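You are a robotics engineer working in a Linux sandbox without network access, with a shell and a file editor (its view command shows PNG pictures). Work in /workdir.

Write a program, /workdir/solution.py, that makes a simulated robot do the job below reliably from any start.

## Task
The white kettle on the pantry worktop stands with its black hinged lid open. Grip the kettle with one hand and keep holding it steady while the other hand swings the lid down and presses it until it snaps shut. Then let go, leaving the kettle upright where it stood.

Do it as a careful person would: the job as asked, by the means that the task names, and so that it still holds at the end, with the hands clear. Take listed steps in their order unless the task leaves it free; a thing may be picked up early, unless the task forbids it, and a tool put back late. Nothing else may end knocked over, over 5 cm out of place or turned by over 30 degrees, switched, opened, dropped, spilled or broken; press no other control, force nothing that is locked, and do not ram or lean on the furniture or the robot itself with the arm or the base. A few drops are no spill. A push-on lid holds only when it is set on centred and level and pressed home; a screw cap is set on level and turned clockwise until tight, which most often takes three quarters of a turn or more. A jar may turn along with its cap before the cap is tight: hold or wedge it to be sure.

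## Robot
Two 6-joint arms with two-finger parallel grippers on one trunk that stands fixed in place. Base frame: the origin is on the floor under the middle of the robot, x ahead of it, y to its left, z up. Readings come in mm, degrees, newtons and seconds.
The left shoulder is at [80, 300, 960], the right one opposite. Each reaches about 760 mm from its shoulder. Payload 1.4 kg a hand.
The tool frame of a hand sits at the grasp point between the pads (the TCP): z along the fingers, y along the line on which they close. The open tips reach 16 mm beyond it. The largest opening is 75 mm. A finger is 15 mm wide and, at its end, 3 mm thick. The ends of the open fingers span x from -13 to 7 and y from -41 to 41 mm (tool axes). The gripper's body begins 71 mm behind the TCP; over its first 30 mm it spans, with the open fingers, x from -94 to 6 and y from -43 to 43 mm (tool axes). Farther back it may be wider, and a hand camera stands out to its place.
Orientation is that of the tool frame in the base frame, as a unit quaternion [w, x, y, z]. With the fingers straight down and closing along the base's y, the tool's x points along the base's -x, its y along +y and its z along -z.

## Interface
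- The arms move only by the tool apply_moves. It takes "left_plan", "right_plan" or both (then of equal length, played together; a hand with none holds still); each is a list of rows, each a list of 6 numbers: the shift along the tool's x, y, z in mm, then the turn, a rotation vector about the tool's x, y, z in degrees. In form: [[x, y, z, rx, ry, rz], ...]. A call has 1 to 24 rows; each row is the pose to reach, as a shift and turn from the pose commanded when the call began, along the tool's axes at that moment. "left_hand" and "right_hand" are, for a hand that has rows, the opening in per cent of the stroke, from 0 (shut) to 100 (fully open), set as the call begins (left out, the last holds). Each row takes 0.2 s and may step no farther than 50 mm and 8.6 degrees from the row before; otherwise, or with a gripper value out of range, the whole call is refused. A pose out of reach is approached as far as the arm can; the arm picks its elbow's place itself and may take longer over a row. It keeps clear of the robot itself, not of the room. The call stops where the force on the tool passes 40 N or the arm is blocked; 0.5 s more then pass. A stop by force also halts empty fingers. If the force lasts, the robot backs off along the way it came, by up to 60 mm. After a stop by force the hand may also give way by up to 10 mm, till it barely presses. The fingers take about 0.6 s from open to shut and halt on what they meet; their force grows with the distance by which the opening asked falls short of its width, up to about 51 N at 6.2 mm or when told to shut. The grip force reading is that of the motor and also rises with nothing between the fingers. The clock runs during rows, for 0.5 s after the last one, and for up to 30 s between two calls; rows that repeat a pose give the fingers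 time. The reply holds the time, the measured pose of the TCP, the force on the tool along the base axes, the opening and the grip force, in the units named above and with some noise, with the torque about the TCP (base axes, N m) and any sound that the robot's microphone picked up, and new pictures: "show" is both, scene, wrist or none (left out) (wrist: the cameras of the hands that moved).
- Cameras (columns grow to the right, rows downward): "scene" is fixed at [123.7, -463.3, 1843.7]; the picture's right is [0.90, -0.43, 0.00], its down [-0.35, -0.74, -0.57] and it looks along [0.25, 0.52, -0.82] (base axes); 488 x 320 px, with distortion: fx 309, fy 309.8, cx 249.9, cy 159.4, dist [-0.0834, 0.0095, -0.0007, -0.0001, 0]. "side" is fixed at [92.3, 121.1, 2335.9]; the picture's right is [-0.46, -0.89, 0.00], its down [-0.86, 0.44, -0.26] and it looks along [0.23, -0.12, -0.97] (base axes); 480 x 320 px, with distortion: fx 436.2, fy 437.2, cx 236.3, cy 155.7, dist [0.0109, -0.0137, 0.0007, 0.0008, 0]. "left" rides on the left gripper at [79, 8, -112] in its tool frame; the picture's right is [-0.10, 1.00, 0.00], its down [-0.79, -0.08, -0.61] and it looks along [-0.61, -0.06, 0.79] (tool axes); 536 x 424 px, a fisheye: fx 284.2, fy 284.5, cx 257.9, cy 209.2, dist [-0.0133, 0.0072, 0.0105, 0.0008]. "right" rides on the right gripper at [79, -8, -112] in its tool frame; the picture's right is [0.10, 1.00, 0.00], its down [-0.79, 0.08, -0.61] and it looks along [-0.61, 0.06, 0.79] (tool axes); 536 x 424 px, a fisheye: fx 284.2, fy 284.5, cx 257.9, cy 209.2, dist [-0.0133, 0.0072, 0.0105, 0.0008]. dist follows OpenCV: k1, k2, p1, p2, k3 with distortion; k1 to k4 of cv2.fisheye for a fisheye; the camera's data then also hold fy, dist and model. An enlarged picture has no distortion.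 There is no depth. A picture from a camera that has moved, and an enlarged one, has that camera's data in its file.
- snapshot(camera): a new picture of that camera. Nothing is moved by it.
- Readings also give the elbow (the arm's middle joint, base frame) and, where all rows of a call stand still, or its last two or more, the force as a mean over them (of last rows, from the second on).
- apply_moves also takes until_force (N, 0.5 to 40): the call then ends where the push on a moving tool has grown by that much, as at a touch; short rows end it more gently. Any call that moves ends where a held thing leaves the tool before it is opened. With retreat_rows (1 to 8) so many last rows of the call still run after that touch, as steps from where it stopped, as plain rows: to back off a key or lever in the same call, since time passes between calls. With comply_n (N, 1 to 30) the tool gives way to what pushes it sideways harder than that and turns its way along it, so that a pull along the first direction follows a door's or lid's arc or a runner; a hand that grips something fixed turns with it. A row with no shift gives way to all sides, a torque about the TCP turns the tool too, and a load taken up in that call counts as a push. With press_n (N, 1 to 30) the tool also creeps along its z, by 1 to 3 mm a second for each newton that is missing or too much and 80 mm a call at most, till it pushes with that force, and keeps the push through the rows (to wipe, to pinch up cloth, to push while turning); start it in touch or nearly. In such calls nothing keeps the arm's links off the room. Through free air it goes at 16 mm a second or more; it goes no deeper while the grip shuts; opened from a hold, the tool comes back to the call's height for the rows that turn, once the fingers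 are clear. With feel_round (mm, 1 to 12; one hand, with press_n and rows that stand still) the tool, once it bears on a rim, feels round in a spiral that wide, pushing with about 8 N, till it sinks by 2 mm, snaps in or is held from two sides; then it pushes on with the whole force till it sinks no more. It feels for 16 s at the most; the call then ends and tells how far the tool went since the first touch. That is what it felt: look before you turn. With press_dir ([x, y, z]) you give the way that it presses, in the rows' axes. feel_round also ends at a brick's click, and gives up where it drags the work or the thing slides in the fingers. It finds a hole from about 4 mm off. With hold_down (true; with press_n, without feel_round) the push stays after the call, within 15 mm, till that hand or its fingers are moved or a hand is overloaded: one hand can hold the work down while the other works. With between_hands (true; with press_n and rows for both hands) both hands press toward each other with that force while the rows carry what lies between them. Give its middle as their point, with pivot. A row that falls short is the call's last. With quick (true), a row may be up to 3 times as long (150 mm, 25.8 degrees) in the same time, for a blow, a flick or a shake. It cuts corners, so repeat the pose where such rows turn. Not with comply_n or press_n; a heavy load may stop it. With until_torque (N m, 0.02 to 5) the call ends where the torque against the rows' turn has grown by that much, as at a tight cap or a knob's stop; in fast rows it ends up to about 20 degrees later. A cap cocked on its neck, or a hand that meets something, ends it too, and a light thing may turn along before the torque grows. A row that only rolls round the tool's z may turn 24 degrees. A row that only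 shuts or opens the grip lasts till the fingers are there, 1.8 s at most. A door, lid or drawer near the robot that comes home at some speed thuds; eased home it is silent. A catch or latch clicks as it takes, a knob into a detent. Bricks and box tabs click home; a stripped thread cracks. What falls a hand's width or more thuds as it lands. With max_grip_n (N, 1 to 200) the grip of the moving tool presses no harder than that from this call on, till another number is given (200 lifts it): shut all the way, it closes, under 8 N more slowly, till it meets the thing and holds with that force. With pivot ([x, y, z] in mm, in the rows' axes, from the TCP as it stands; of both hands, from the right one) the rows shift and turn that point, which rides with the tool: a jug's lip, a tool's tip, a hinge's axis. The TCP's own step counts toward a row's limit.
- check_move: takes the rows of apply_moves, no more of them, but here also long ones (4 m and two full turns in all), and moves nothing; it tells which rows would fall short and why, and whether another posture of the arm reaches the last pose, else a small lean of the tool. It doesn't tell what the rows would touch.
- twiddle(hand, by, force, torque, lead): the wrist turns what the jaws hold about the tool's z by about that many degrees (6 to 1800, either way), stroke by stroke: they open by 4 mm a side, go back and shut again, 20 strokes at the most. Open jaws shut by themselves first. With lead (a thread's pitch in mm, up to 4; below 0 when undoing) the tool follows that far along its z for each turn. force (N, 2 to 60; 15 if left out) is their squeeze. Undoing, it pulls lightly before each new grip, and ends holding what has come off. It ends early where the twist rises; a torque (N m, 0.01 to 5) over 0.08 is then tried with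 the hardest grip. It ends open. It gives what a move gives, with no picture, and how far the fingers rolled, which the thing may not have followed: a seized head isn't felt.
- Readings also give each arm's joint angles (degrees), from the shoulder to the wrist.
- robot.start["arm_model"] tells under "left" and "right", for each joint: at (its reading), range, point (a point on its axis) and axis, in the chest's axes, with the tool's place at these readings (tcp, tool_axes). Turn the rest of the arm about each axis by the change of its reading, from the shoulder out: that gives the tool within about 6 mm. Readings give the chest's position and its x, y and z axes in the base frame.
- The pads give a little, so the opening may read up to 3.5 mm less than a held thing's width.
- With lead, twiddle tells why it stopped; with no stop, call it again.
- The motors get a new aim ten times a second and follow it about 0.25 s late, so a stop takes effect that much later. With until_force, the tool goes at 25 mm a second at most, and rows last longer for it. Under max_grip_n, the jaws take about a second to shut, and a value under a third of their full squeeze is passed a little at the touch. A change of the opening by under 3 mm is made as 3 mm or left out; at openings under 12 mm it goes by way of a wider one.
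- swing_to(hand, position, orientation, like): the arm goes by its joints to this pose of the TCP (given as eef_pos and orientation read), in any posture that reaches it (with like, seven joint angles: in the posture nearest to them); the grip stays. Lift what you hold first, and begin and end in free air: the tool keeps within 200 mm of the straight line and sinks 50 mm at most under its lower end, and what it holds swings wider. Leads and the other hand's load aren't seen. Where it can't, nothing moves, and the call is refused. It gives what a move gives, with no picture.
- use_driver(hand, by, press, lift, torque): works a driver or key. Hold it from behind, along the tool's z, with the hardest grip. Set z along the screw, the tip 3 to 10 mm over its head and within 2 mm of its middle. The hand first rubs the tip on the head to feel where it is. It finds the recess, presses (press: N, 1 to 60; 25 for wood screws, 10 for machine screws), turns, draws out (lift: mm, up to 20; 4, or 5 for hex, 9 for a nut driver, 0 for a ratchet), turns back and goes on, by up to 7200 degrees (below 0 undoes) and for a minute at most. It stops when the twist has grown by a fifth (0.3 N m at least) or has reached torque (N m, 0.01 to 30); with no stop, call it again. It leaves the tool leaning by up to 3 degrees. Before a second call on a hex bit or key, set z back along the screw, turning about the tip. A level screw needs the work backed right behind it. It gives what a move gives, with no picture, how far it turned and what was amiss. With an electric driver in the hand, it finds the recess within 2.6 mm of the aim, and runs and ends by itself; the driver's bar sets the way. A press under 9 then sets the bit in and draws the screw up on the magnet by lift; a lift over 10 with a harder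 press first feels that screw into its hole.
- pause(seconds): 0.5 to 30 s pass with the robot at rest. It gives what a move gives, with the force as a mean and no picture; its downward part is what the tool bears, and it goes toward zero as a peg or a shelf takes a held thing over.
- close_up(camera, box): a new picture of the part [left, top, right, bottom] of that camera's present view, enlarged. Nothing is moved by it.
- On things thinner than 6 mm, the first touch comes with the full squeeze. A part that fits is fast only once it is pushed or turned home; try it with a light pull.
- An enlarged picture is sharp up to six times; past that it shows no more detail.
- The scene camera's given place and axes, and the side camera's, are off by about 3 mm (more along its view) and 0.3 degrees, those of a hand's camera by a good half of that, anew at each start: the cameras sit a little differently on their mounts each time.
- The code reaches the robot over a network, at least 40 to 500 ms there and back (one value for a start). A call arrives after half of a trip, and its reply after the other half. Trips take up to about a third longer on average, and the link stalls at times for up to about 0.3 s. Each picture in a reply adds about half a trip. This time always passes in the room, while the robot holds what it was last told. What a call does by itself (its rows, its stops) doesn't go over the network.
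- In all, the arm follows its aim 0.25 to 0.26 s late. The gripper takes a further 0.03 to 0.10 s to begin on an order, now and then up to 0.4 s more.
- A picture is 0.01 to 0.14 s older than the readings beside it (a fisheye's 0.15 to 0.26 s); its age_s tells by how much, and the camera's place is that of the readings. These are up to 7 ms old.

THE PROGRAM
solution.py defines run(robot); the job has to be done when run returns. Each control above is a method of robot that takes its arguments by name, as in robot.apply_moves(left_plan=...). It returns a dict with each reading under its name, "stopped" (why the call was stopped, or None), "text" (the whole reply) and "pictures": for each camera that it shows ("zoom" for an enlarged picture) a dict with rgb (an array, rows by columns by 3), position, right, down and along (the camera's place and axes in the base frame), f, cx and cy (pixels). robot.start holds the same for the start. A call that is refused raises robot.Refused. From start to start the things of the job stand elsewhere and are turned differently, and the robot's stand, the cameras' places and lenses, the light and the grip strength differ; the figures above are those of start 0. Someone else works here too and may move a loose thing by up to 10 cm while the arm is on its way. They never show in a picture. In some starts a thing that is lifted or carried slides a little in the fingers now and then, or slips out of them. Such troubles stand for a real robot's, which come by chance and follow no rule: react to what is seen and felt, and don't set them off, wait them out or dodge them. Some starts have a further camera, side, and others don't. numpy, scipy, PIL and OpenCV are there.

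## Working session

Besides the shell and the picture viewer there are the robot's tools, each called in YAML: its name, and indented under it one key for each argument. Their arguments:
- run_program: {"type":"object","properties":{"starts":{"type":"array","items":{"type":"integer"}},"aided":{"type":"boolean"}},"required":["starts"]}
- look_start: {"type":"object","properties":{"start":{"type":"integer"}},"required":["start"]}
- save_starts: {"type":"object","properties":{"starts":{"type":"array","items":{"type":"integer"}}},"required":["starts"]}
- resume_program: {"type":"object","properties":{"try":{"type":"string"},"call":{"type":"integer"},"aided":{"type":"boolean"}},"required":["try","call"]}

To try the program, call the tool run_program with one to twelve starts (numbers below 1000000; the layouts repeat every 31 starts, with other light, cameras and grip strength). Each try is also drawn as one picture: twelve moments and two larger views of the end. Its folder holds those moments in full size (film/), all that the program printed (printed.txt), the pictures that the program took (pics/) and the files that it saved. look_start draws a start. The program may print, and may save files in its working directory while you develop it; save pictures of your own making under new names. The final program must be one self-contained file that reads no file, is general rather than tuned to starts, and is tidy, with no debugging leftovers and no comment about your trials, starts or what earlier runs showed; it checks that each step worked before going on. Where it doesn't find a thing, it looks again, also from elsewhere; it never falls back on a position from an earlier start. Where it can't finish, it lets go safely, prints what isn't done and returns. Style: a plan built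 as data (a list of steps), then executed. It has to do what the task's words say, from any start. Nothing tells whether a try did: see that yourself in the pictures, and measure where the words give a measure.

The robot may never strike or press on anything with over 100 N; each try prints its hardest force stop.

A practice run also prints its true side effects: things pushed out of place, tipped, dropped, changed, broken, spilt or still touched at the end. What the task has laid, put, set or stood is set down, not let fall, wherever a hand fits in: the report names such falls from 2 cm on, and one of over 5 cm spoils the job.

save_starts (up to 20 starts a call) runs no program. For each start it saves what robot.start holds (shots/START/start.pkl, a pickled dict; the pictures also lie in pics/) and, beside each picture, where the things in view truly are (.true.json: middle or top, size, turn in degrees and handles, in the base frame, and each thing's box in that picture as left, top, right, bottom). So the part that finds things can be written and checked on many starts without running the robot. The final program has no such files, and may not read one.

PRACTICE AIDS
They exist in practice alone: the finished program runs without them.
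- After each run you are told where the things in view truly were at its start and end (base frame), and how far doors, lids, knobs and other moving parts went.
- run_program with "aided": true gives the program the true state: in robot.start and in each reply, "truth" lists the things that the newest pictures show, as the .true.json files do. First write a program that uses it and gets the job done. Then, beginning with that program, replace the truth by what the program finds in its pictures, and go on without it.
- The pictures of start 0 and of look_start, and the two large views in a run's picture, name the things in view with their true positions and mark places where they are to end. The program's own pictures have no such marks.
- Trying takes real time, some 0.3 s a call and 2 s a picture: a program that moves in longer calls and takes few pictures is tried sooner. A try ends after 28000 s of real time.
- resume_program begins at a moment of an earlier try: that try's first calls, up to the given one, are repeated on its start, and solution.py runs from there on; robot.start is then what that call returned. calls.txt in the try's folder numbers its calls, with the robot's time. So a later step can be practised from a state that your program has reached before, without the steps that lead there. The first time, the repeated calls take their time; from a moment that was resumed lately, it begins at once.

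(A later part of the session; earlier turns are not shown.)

View /workdir/pics/m_scene_0.png

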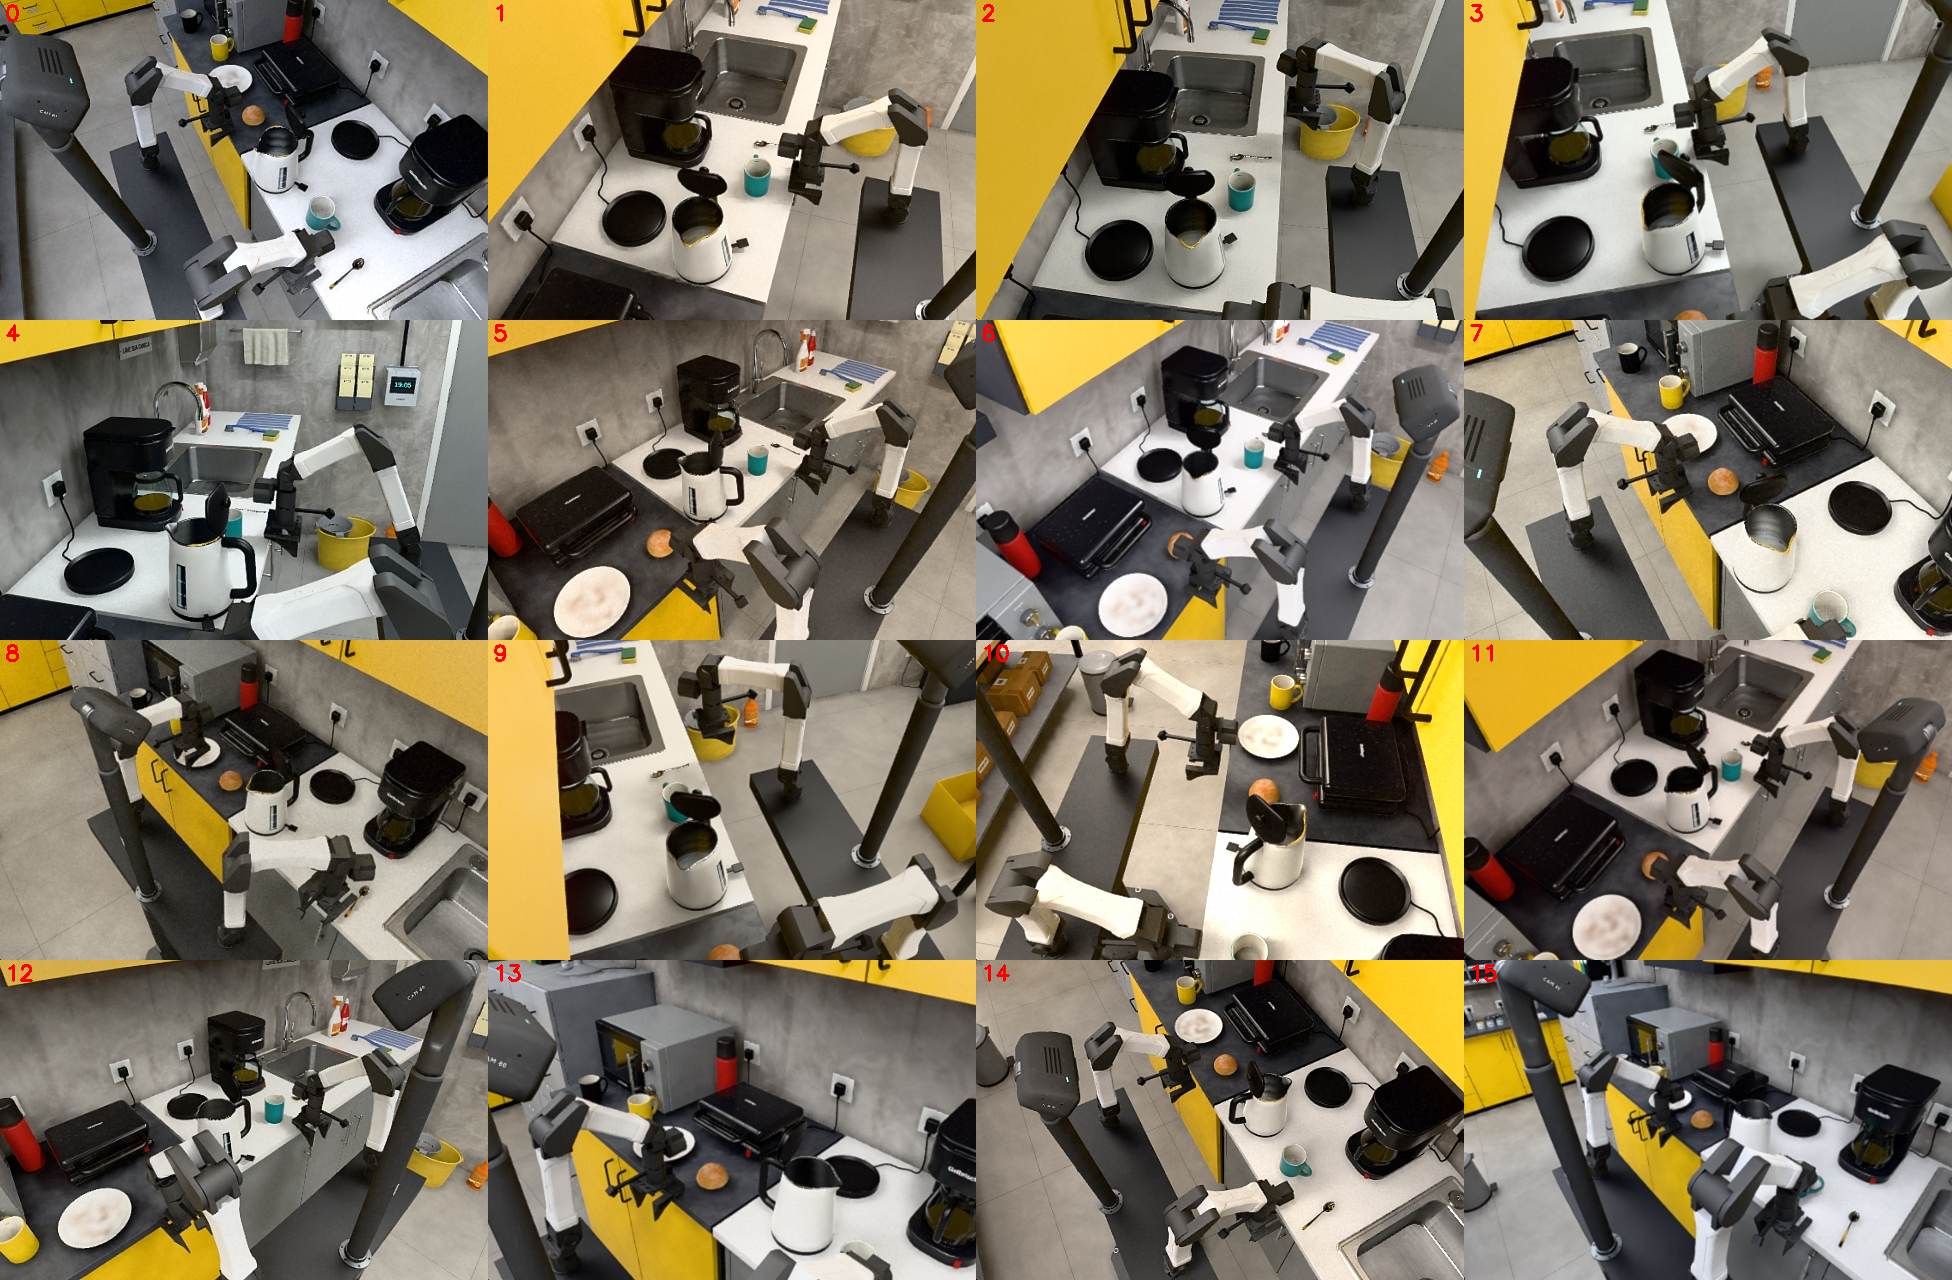

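View /workdir/pics/m_scene_1.png

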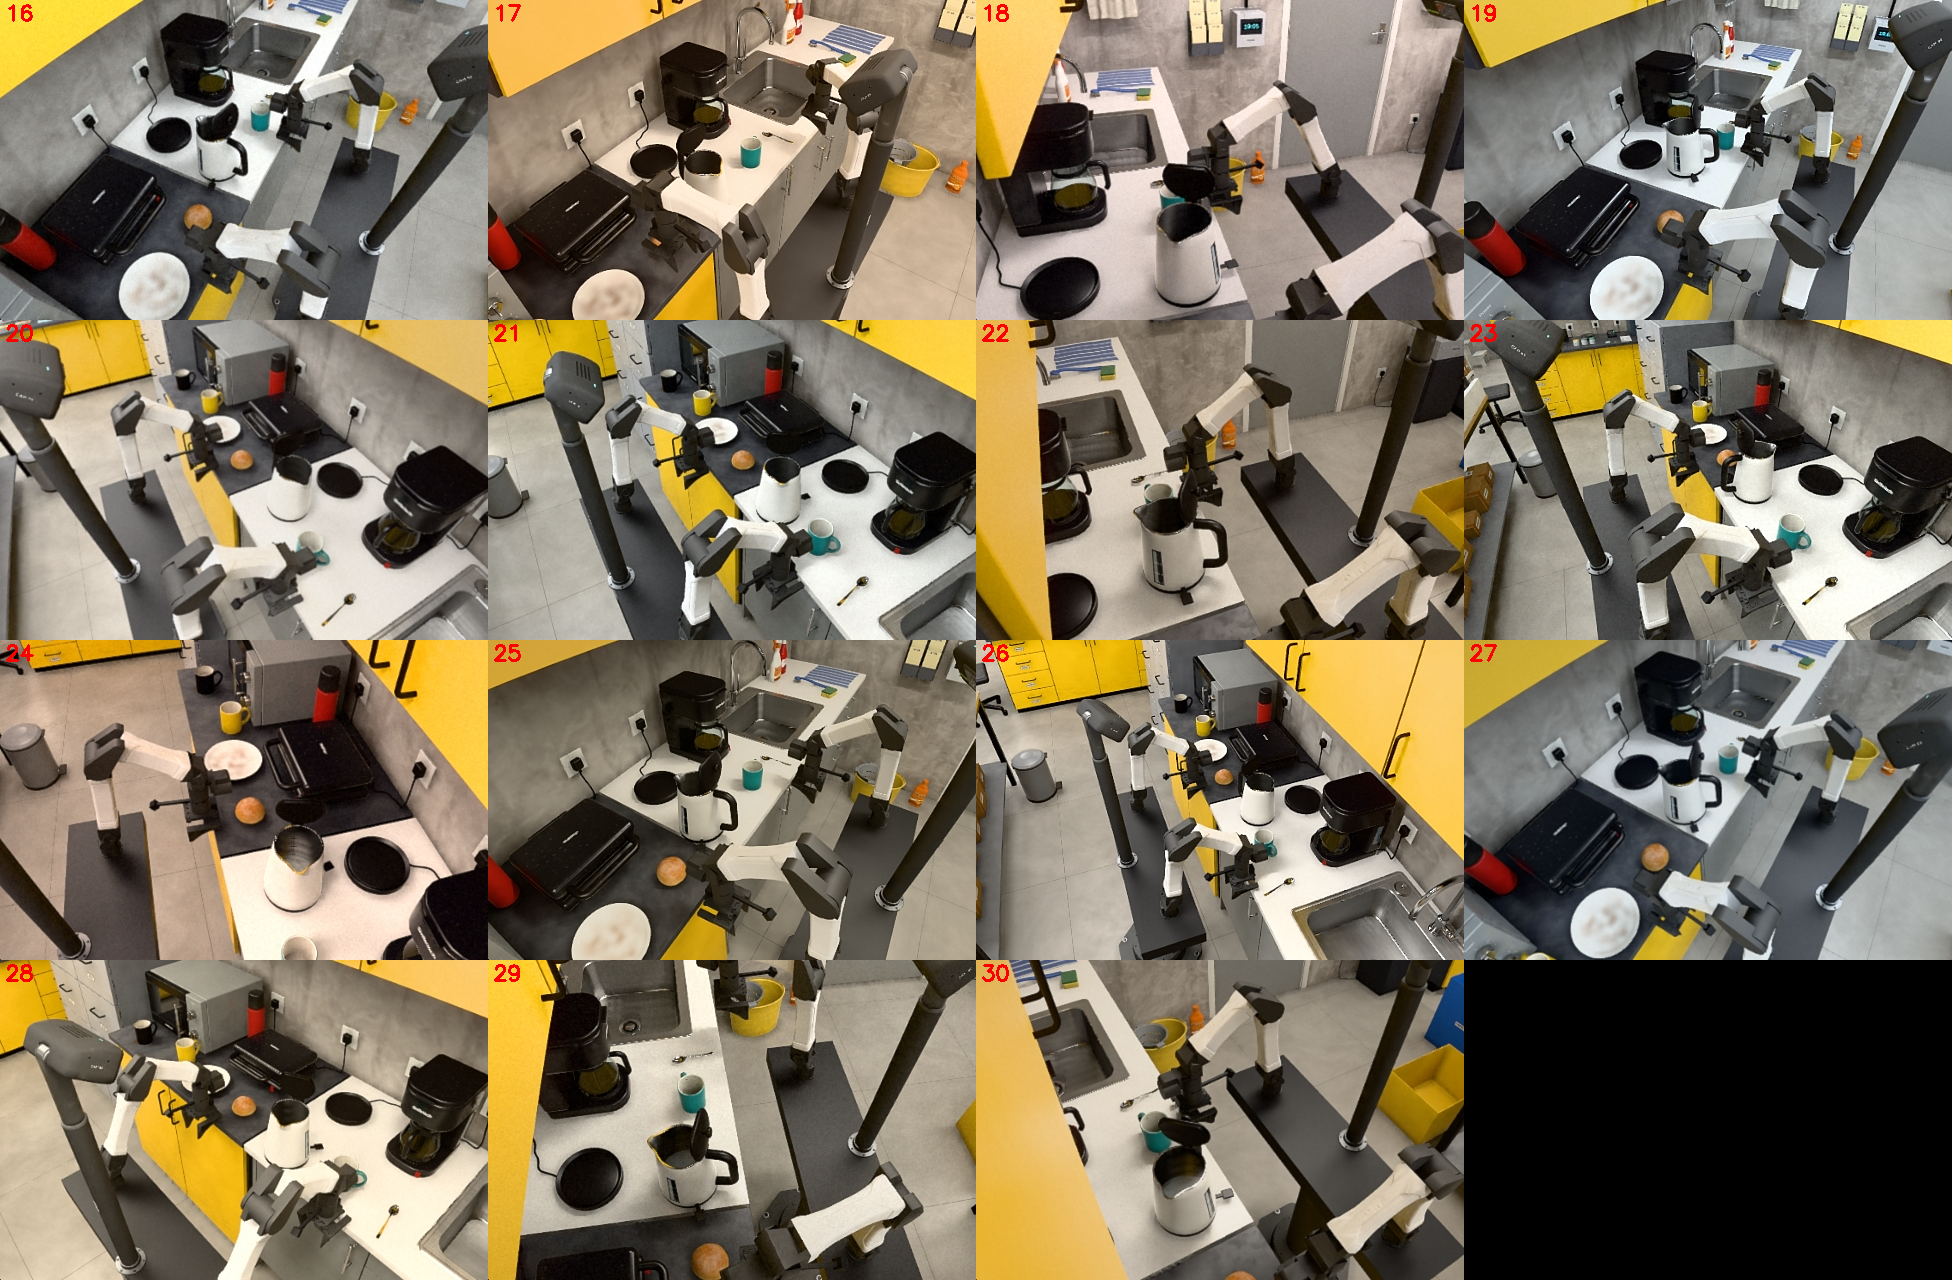

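View /workdir/pics/m_side_0.png

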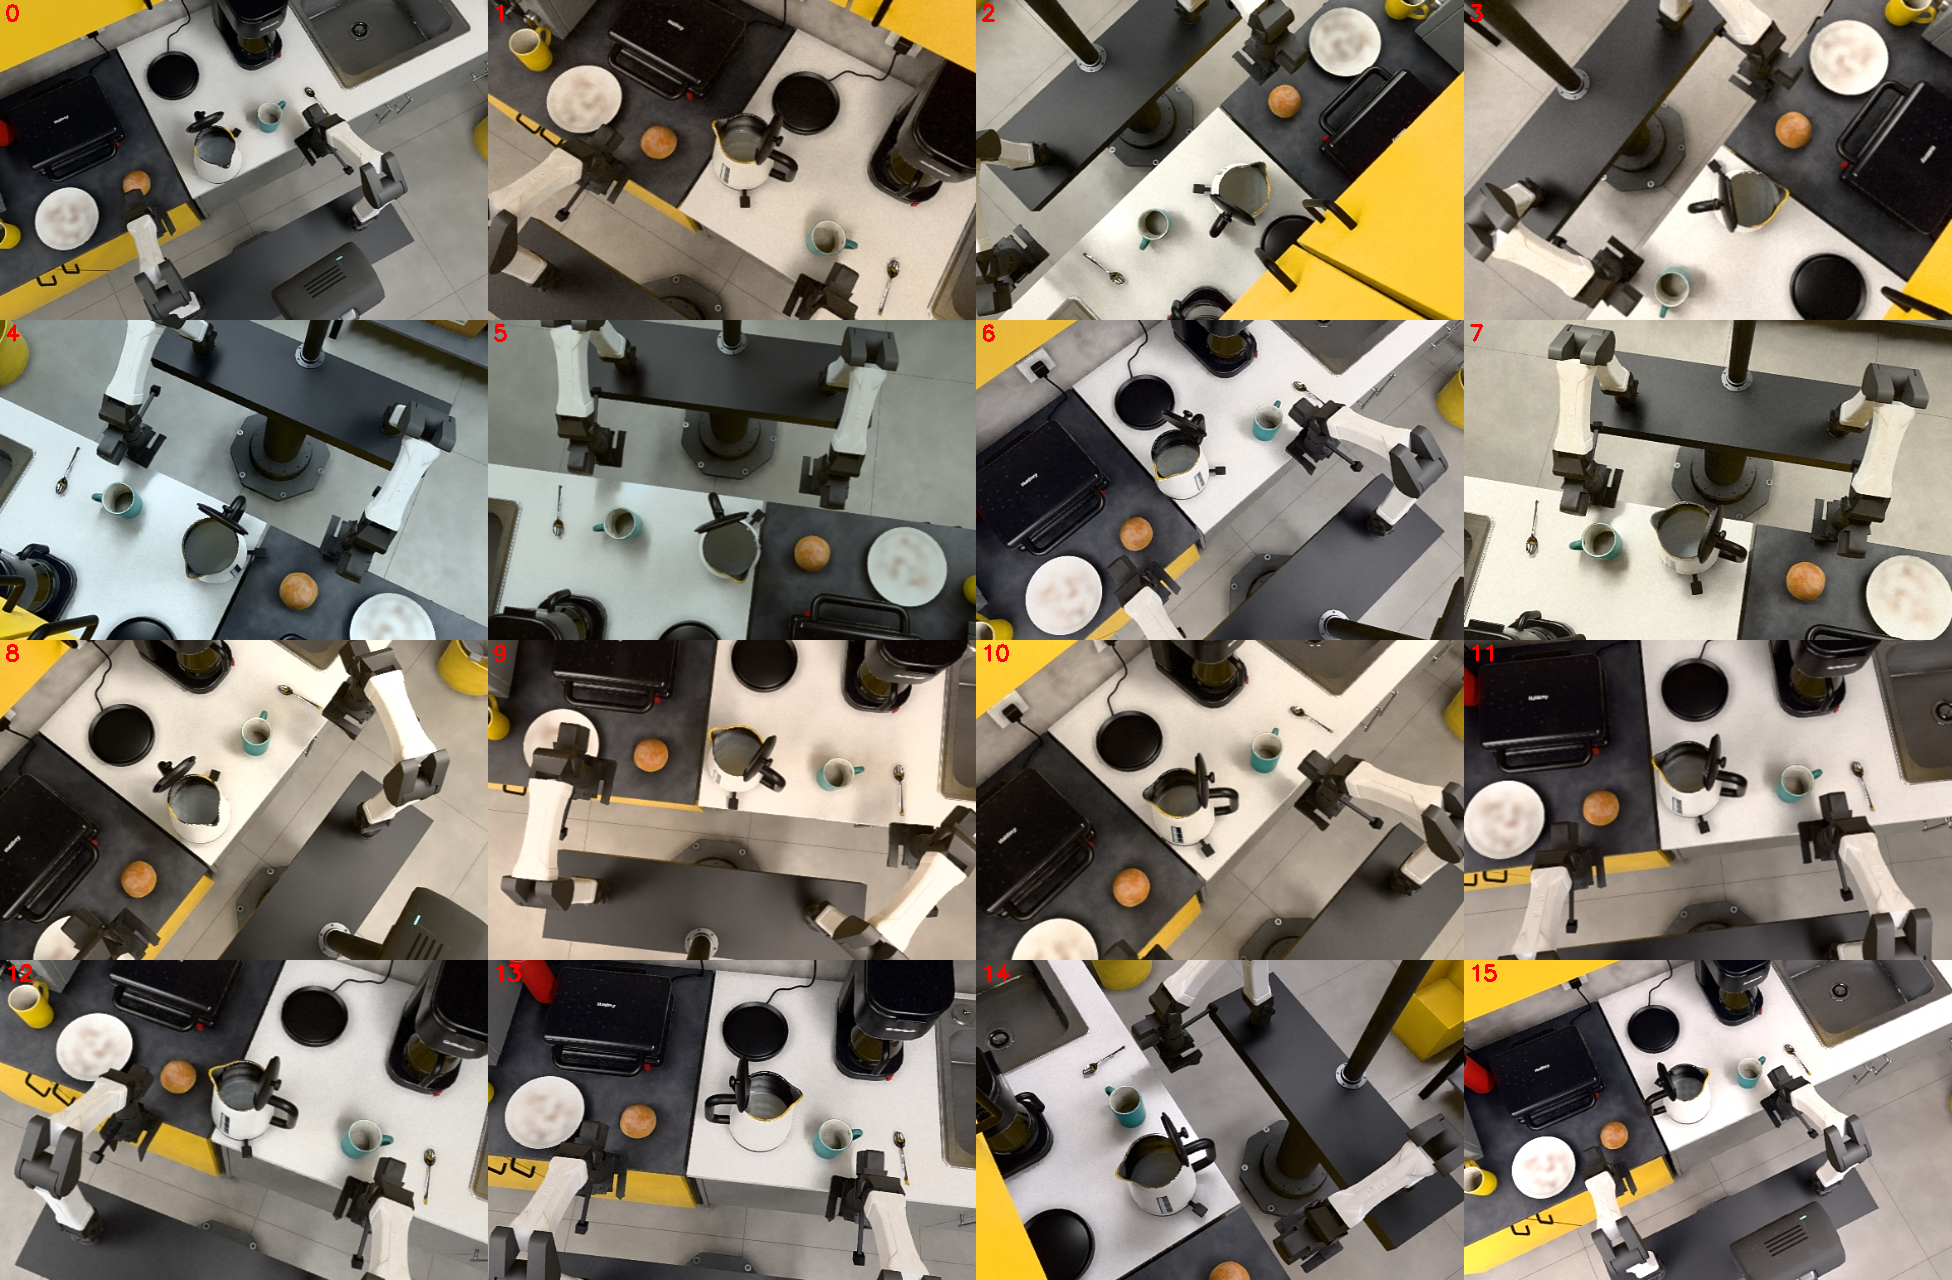

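```bash
cd /workdir; cat > solution.py <<'E'
import numpy as np, pickle
def proj(c,P):
    d=np.asarray(P,float)-c['position']; x=d@c['right']/(d@c['along']); y=d@c['down']/(d@c['along'])
    r2=x*x+y*y; k=c['dist']; s=1+k[0]*r2+k[1]*r2*r2
    return c['cx']+c['f']*x*s, c['cy']+c['fy']*y*s, d@c['along']
def run(robot):
    print(robot.start['truth'])
    tr=robot.start['truth']
    if isinstance(tr,dict): tr=tr.get('things',tr)
    k=[t for t in tr if t['name']=='kettle'][0]
    P=np.array(k['centre'])+[0,0,60]
    out={}
    for cam in ('scene','side'):
        if cam not in robot.start['pictures']: continue
        c=robot.start['pictures'][cam]
        u,v,z=proj(c,P); h=200*c['f']/z
        H,W=c['rgb'].shape[:2]
        r=robot.close_up(camera=cam,box=[int(max(0,u-h)),int(max(0,v-h)),int(min(W,u+h)),int(min(H,v+h))])
        print(r['text']); z=r['pictures']['zoom']; print({a:(b if a!='rgb' else b.shape) for a,b in z.items()})
        out[cam]=z
    pickle.dump(out,open('zooms.pkl','wb'))
E
```

```text
(no output)
```

run_program:
  starts: [4,22]
  aided: true

```text
start 4: the program ran to its end; ended at 1 s after 2 calls; force stops 0; side effects: none; picture: runs/003_start4/film.png
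truly, at the start (base frame, mm): kettle middle [571.0, 19.0, 1008.0], turned 174.0 degrees; kettle lid middle [549.0, 21.0, 1166.0], turned to 81.9 degrees (shut 0.0, open 82.0); bread roll middle [598.0, 240.0, 933.0]; mug middle [598.0, -260.0, 957.0], turned -72.0 degrees; teaspoon middle [578.0, -430.0, 917.0], turned 10.0 degrees; kettle switch middle [556.0, 118.0, 932.0], turned to -0.0 degrees (shut 0.0, open 14.0); side plate middle [598.0, 480.0, 920.0], turned 0.0 degrees; pantry unit cupboard door middle [527.0, -178.0, 515.0], turned to 0.0 degrees (shut 0.0, open 94.0); snack cupboard second door middle [507.0, 380.0, 480.0], turned to 0.0 degrees (shut 0.0, open 92.0); mug middle [651.0, 670.0, 957.0], turned 0.0 degrees
truly, at the end (base frame, mm): kettle middle [571.0, 19.0, 1008.0], turned 174.0 degrees; kettle lid middle [549.0, 21.0, 1166.0], turned to 81.9 degrees (shut 0.0, open 82.0); bread roll middle [598.0, 240.0, 933.0]; mug middle [598.0, -260.0, 957.0], turned -72.0 degrees; teaspoon middle [578.0, -430.0, 917.0], turned 10.0 degrees; kettle switch middle [556.0, 118.0, 932.0], turned to -0.0 degrees (shut 0.0, open 14.0); side plate middle [598.0, 480.0, 920.0], turned 0.0 degrees; pantry unit cupboard door middle [527.0, -178.0, 515.0], turned to 0.0 degrees (shut 0.0, open 94.0); snack cupboard second door middle [507.0, 380.0, 480.0], turned to 0.0 degrees (shut 0.0, open 92.0); mug middle [651.0, 670.0, 957.0], turned 0.0 degrees
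truly, parts that move: kettle lid turns from 0 (shut) to 82 (open) degrees: 81.9 at the start, 81.9 to 81.9 on the way, 81.9 at the end; kettle switch turns from 0 (shut) to 14 (open) degrees: -0 at the start, -0 to -0 on the way, -0 at the end; pantry unit cupboard door turns from 0 (shut) to 94 (open) degrees: 0 at the start, 0 to 0 on the way, 0 at the end; snack cupboard second door turns from 0 (shut) to 92 (open) degrees: 0 at the start, 0 to 0 on the way, 0 at the end; coffee machine switch turns from -7 (shut) to 7 (open) degrees: -7 at the start, -7 to -7 on the way, -7 at the end
[{'name': 'kettle', 'centre': [571.0, 19.0, 1008.0], 'size': [219.0, 156.0, 196.0], 'yaw': 174.0, 'tilt': 0, 'foot_top_z': [910.0, 1106.0], 'handles': [[478.0, 28.0, 1023.0]]}, {'name': 'kettle lid', 'centre': [549.0, 21.0, 1166.0], 'handles': [[528.0, 23.0, 1186.0]], 'moves': 'turns', 'axis': [-0.1, -1.0, 0.0], 'pivot': [541.0, 22.0, 1109.0], 'now': 81.9, 'shut_open': [0.0, 82.0]}, {'name': 'bread roll', 'centre': [598.0, 240.0, 933.0], 'corners': [[579.0, 281.0, 927.0], [559.0, 222.0, 922.0], [619.0, 199.0, 926.0], [639.0, 259.0, 928.0]], 'top_z': 964.0}, {'name': 'mug', 'centre': [598.0, -260.0, 957.0], 'size': [116.0, 78.0, 95.0], 'yaw': -72.0, 'tilt': 0, 'foot_top_z': [910.0, 1005.0], 'handles': [[615.0, -311.0, 965.0]]}, {'name': 'teaspoon', 'centre': [578.0, -430.0, 917.0], 'size': [140.0, 29.0, 14.0], 'yaw': 10.0, 'tilt': 0, 'foot_top_z': [910.0, 924.0], 'handles': [[559.0, -433.0, 917.0]]}, {'name': 'kettle switch', 'centre': [556.0, 118.0, 932.0], 'handles': [[554.0, 122.0, 936.0]], 'moves': 'turns', 'axis': [-0.91, -0.41, 0.0], 'pivot': [572.0, 82.0, 932.0], 'now': -0.0, 'shut_open': [0.0, 14.0]}, {'name': 'side plate', 'centre': [598.0, 480.0, 920.0], 'size': [200.0, 197.0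, 20.0], 'yaw': 0.0, 'tilt': 0, 'foot_top_z': [910.0, 930.0]}, {'name': 'pantry unit cupboard door', 'centre': [527.0, -178.0, 515.0], 'handles': [[480.0, -388.0, 756.0]], 'moves': 'turns', 'axis': [0.0, 0.0, -1.0], 'pivot': [518.0, 78.0, 514.0], 'now': 0.0, 'shut_open': [0.0, 94.0]}, {'name': 'snack cupboard second door', 'centre': [507.0, 380.0, 480.0], 'handles': [[464.0, 586.0, 745.0]], 'moves': 'turns', 'axis': [0.0, 0.0, 1.0], 'pivot': [498.0, 133.0, 0.0], 'now': 0.0, 'shut_open': [0.0, 92.0]}, {'name': 'mug', 'centre': [651.0, 670.0, 957.0], 'size': [116.0, 78.0, 95.0], 'yaw': 0.0, 'tilt': 0, 'foot_top_z': [910.0, 1005.0], 'handles': [[704.0, 670.0, 965.0]]}]
1.75 times; it has an f, cx and cy of its own
{'position': array([ 345.5,  748.4, 1576.6]), 'right': array([-0.9842, -0.1773,  0.    ]), 'down': array([-0.0724,  0.4017, -0.9129]), 'along': array([ 0.1619, -0.8984, -0.4082]), 'f': 708.6, 'cx': 319.3, 'cy': 35.8, 'age_s': 0.095, 'rgb': (321, 488, 3)}
1.77 times; it has an f, cx and cy of its own
{'position': array([ 649.2,  109.7, 2004.2]), 'right': array([-0.4363,  0.8998,  0.    ]), 'down': array([ 0.871 ,  0.4223, -0.2509]), 'along': array([-0.2257, -0.1095, -0.968 ]), 'f': 748.6, 'cx': 278.6, 'cy': 57.7, 'age_s': 0.093, 'rgb': (320, 480, 3)}

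start 22: the program ran to its end; ended at 1 s after 2 calls; force stops 0; side effects: none; picture: runs/003_start22/film.png
truly, at the start (base frame, mm): kettle middle [481.0, -35.0, 1008.0], turned 149.0 degrees; kettle lid middle [462.0, -24.0, 1166.0], turned to 81.9 degrees (shut 0.0, open 82.0); mug middle [498.0, -260.0, 957.0], turned -72.0 degrees; bread roll middle [498.0, 240.0, 933.0]; teaspoon middle [478.0, -430.0, 917.0], turned 10.0 degrees; side plate middle [498.0, 480.0, 920.0], turned 0.0 degrees; kettle switch middle [510.0, 60.0, 932.0], turned to -0.0 degrees (shut 0.0, open 14.0); sandwich press switch middle [647.0, 240.0, 938.0], turned to -7.0 degrees (shut -7.0, open 7.0); coffee machine switch middle [693.0, -398.0, 928.0], turned to -7.0 degrees (shut -7.0, open 7.0); pantry unit cupboard door middle [427.0, -178.0, 515.0], turned to 0.0 degrees (shut 0.0, open 94.0); snack cupboard second door middle [407.0, 380.0, 480.0], turned to 0.0 degrees (shut 0.0, open 92.0); mug middle [551.0, 670.0, 957.0], turned 0.0 degrees
truly, at the end (base frame, mm): kettle middle [481.0, -35.0, 1008.0], turned 149.0 degrees; kettle lid middle [462.0, -24.0, 1166.0], turned to 81.9 degrees (shut 0.0, open 82.0); mug middle [498.0, -260.0, 957.0], turned -72.0 degrees; bread roll middle [498.0, 240.0, 933.0]; teaspoon middle [478.0, -430.0, 917.0], turned 10.0 degrees; side plate middle [498.0, 480.0, 920.0], turned 0.0 degrees; kettle switch middle [510.0, 60.0, 932.0], turned to -0.0 degrees (shut 0.0, open 14.0); sandwich press switch middle [647.0, 240.0, 938.0], turned to -7.0 degrees (shut -7.0, open 7.0); coffee machine switch middle [693.0, -398.0, 928.0], turned to -7.0 degrees (shut -7.0, open 7.0); pantry unit cupboard door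 middle [427.0, -178.0, 515.0], turned to 0.0 degrees (shut 0.0, open 94.0); snack cupboard second door middle [407.0, 380.0, 480.0], turned to 0.0 degrees (shut 0.0, open 92.0); mug middle [551.0, 670.0, 957.0], turned 0.0 degrees
truly, parts that move: kettle lid turns from 0 (shut) to 82 (open) degrees: 81.9 at the start, 81.9 to 81.9 on the way, 81.9 at the end; kettle switch turns from 0 (shut) to 14 (open) degrees: -0 at the start, -0 to -0 on the way, -0 at the end; sandwich press switch turns from -7 (shut) to 7 (open) degrees: -7 at the start, -7 to -7 on the way, -7 at the end; coffee machine switch turns from -7 (shut) to 7 (open) degrees: -7 at the start, -7 to -7 on the way, -7 at the end; pantry unit cupboard door turns from 0 (shut) to 94 (open) degrees: 0 at the start, 0 to 0 on the way, 0 at the end; snack cupboard second door turns from 0 (shut) to 92 (open) degrees: 0 at the start, 0 to 0 on the way, 0 at the end
0, -260.0, 957.0], 'size': [116.0, 78.0, 95.0], 'yaw': -72.0, 'tilt': 0, 'foot_top_z': [910.0, 1005.0], 'handles': [[515.0, -311.0, 965.0]]}, {'name': 'bread roll', 'centre': [498.0, 240.0, 933.0], 'corners': [[479.0, 281.0, 927.0], [459.0, 222.0, 922.0], [519.0, 199.0, 926.0], [539.0, 259.0, 928.0]], 'top_z': 964.0}, {'name': 'teaspoon', 'centre': [478.0, -430.0, 917.0], 'size': [140.0, 29.0, 14.0], 'yaw': 10.0, 'tilt': 0, 'foot_top_z': [910.0, 924.0], 'handles': [[459.0, -433.0, 917.0]]}, {'name': 'side plate', 'centre': [498.0, 480.0, 920.0], 'size': [200.0, 197.0, 20.0], 'yaw': 0.0, 'tilt': 0, 'foot_top_z': [910.0, 930.0]}, {'name': 'kettle switch', 'centre': [510.0, 60.0, 932.0], 'handles': [[510.0, 65.0, 936.0]], 'moves': 'turns', 'axis': [-1.0, 0.01, 0.0], 'pivot': [509.0, 21.0, 932.0], 'now': -0.0, 'shut_open': [0.0, 14.0]}, {'name':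 'sandwich press switch', 'centre': [647.0, 240.0, 938.0], 'handles': [[645.0, 240.0, 931.0]], 'moves': 'turns', 'axis': [0.0, -1.0, 0.0], 'pivot': [649.0, 240.0, 938.0], 'now': -7.0, 'shut_open': [-7.0, 7.0]}, {'name': 'coffee machine switch', 'centre': [693.0, -398.0, 928.0], 'handles': [[691.0, -399.0, 920.0]], 'moves': 'turns', 'axis': [0.55, -0.83, 0.0], 'pivot': [694.0, -397.0, 928.0], 'now': -7.0, 'shut_open': [-7.0, 7.0]}, {'name': 'pantry unit cupboard door', 'centre': [427.0, -178.0, 515.0], 'handles': [[380.0, -388.0, 756.0]], 'moves': 'turns', 'axis': [0.0, 0.0, -1.0], 'pivot': [418.0, 78.0, 514.0], 'now': 0.0, 'shut_open': [0.0, 94.0]}, {'name': 'snack cupboard second door', 'centre': [407.0, 380.0, 480.0], 'handles': [[364.0, 586.0, 745.0]], 'moves': 'turns', 'axis': [0.0, 0.0, 1.0], 'pivot': [398.0, 133.0, 0.0], 'now': 0.0, 'shut_open': [0.0, 92.0]}, {'name': 'mug', 'centre': [551.0, 670.0, 957.0], 'size': [116.0, 78.0, 95.0], 'yaw': 0.0, 'tilt': 0, 'foot_top_z': [910.0, 1005.0], 'handles': [[604.0, 670.0, 965.0]]}]
1.82 times; it has an f, cx and cy of its own
{'position': array([ 616.9,  595.4, 1758.9]), 'right': array([-0.9321,  0.3621,  0.    ]), 'down': array([ 0.2355,  0.6062, -0.7597]), 'along': array([-0.2751, -0.7081, -0.6503]), 'f': 736.3, 'cx': 326.4, 'cy': 72.0, 'age_s': 0.024, 'rgb': (321, 488, 3)}
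1.75 times; it has an f, cx and cy of its own
{'position': array([ 376.2, -118.6, 2021.7]), 'right': array([0.971 , 0.2391, 0.    ]), 'down': array([ 0.2377, -0.9654, -0.1071]), 'along': array([-0.0256,  0.104 , -0.9942]), 'f': 764.7, 'cx': 143.3, 'cy': 123.7, 'age_s': 0.033, 'rgb': (320, 480, 3)}
```

```bash
cd /workdir; ls -R runs/003_start4; cat runs/003_start4/calls.txt; python3 -c "
import pickle,cv2,numpy as np
rows=[]
for s in (4,22):
    z=pickle.load(open(f'runs/003_start{s}/zooms.pkl','rb'))
    rows.append(np.hstack([cv2.resize(z[c]['rgb'][:320,:480,::-1],None,fx=1.8,fy=1.8,interpolation=cv2.INTER_CUBIC) for c in z]))
cv2.imwrite('pics/z.png',np.vstack(rows))
"
```

```text
runs/003_start4:
calls.txt
film
film.png
pics
printed.txt
solution.py
zooms.pkl

runs/003_start4/film:
00_0s.png
01_0s.png
02_0s.png
03_0s.png
04_0s.png
05_0s.png
06_1s.png
07_1s.png
08_1s.png
09_1s.png
10_1s.png
11_1s.png

runs/003_start4/pics:
000_left.json
000_left.png
000_right.json
000_right.png
000_scene.json
000_scene.png
000_side.json
000_side.png
001_zoom.json
001_zoom.png
002_zoom.json
002_zoom.png
1 0.3 s close_up
2 0.9 s close_up
```

View /workdir/pics/z.png

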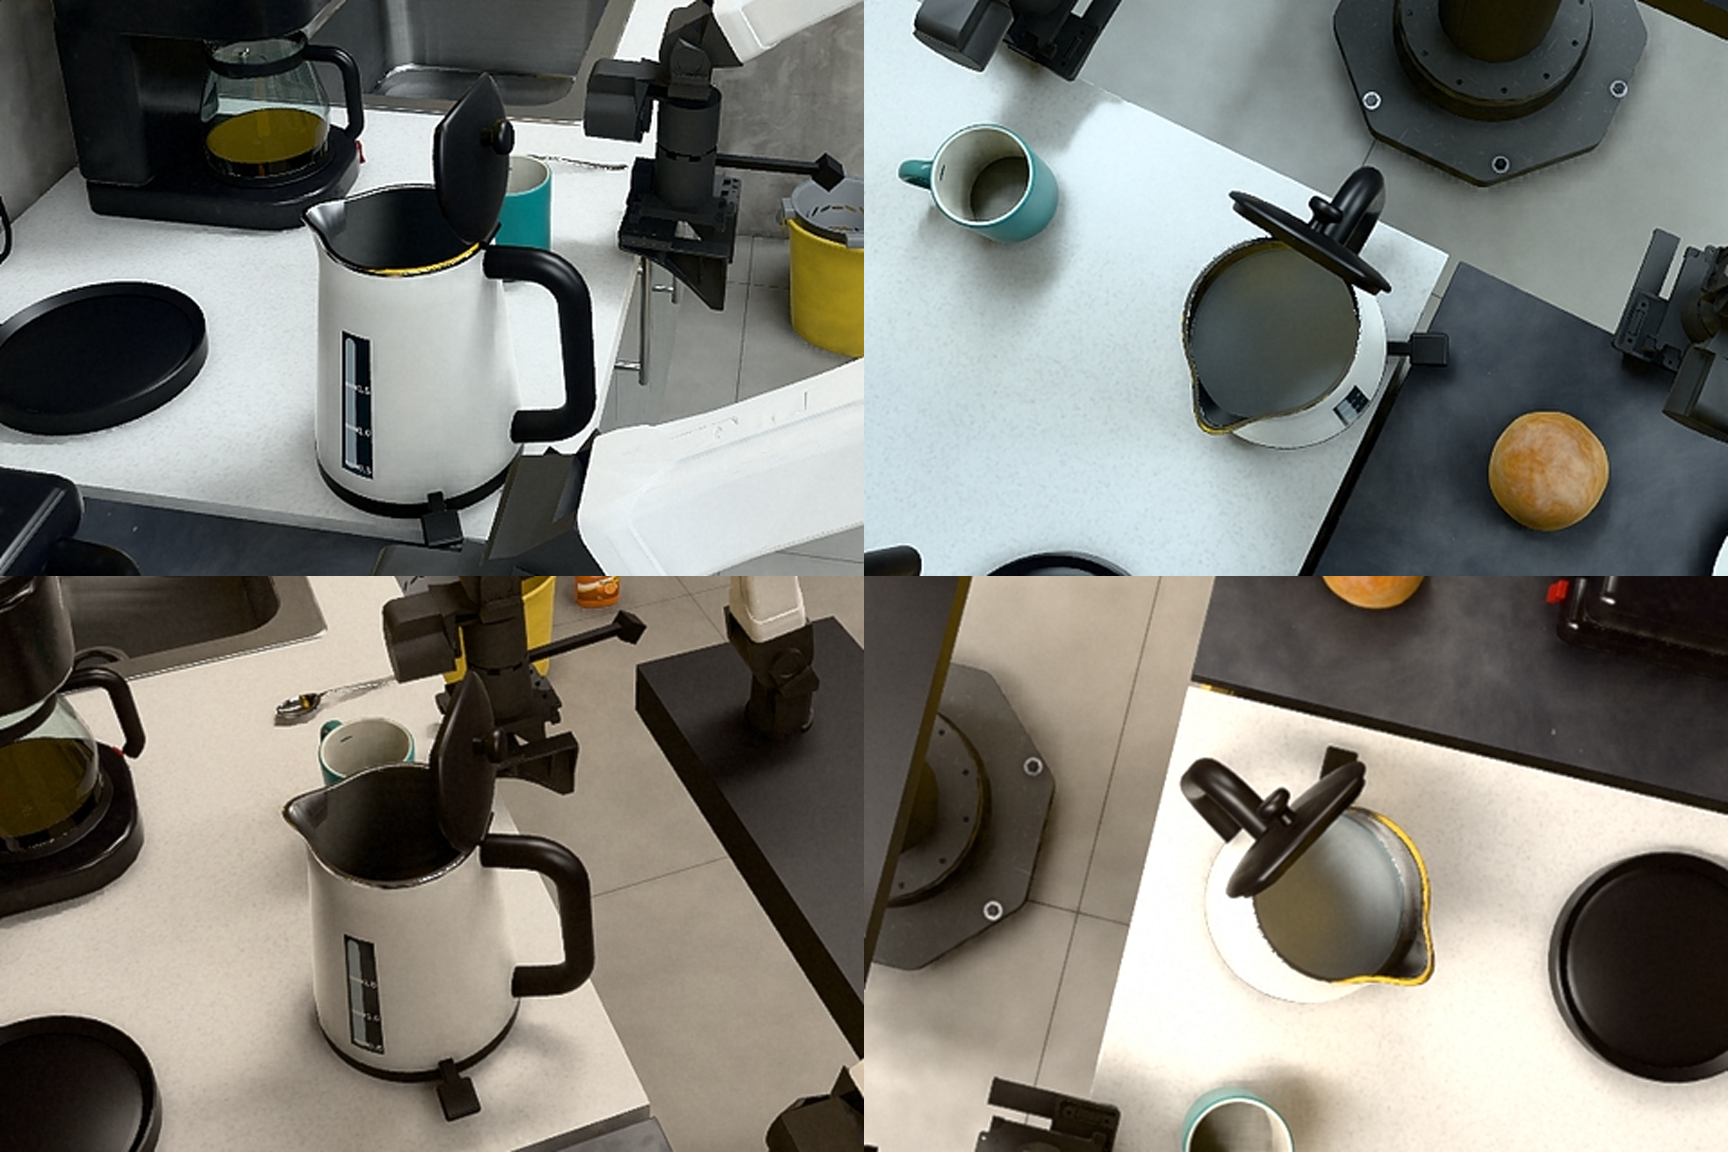

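```bash
cd /workdir
cat > solution.py <<'E'
import numpy as np, pickle
def proj(c,P):
    d=np.asarray(P,float)-c['position']; x=d@c['right']/(d@c['along']); y=d@c['down']/(d@c['along'])
    r2=x*x+y*y; k=c['dist']; s=1+k[0]*r2+k[1]*r2*r2
    return c['cx']+c['f']*x*s, c['cy']+c['fy']*y*s, d@c['along']
def run(robot):
    tr=robot.start['truth']
    k=[t for t in tr if t['name']=='kettle'][0]
    out={'truth':tr,'start':{a:b for a,b in robot.start.items() if a!='pictures'}}
    def zoom(cam,P,half):
        c=robot.start['pictures'][cam]
        u,v,z=proj(c,P); h=half*c['f']/z
        H,W=c['rgb'].shape[:2]
        if not(0<u<W and 0<v<H): return None
        r=robot.close_up(camera=cam,box=[int(max(0,u-h)),int(max(0,v-h)),int(min(W,u+h)),int(min(H,v+h))])
        return r['pictures']['zoom']
    P=np.array(k['centre'])
    for cam in ('scene','side'):
        out[cam]=zoom(cam,P+[0,0,60],150)
        out[cam+'_r']=zoom(cam,np.array(robot.start['right_eef_pos'])+[0,0,110],150)
    pickle.dump(out,open('zooms.pkl','wb'))
E
```

```text
(no output)
```

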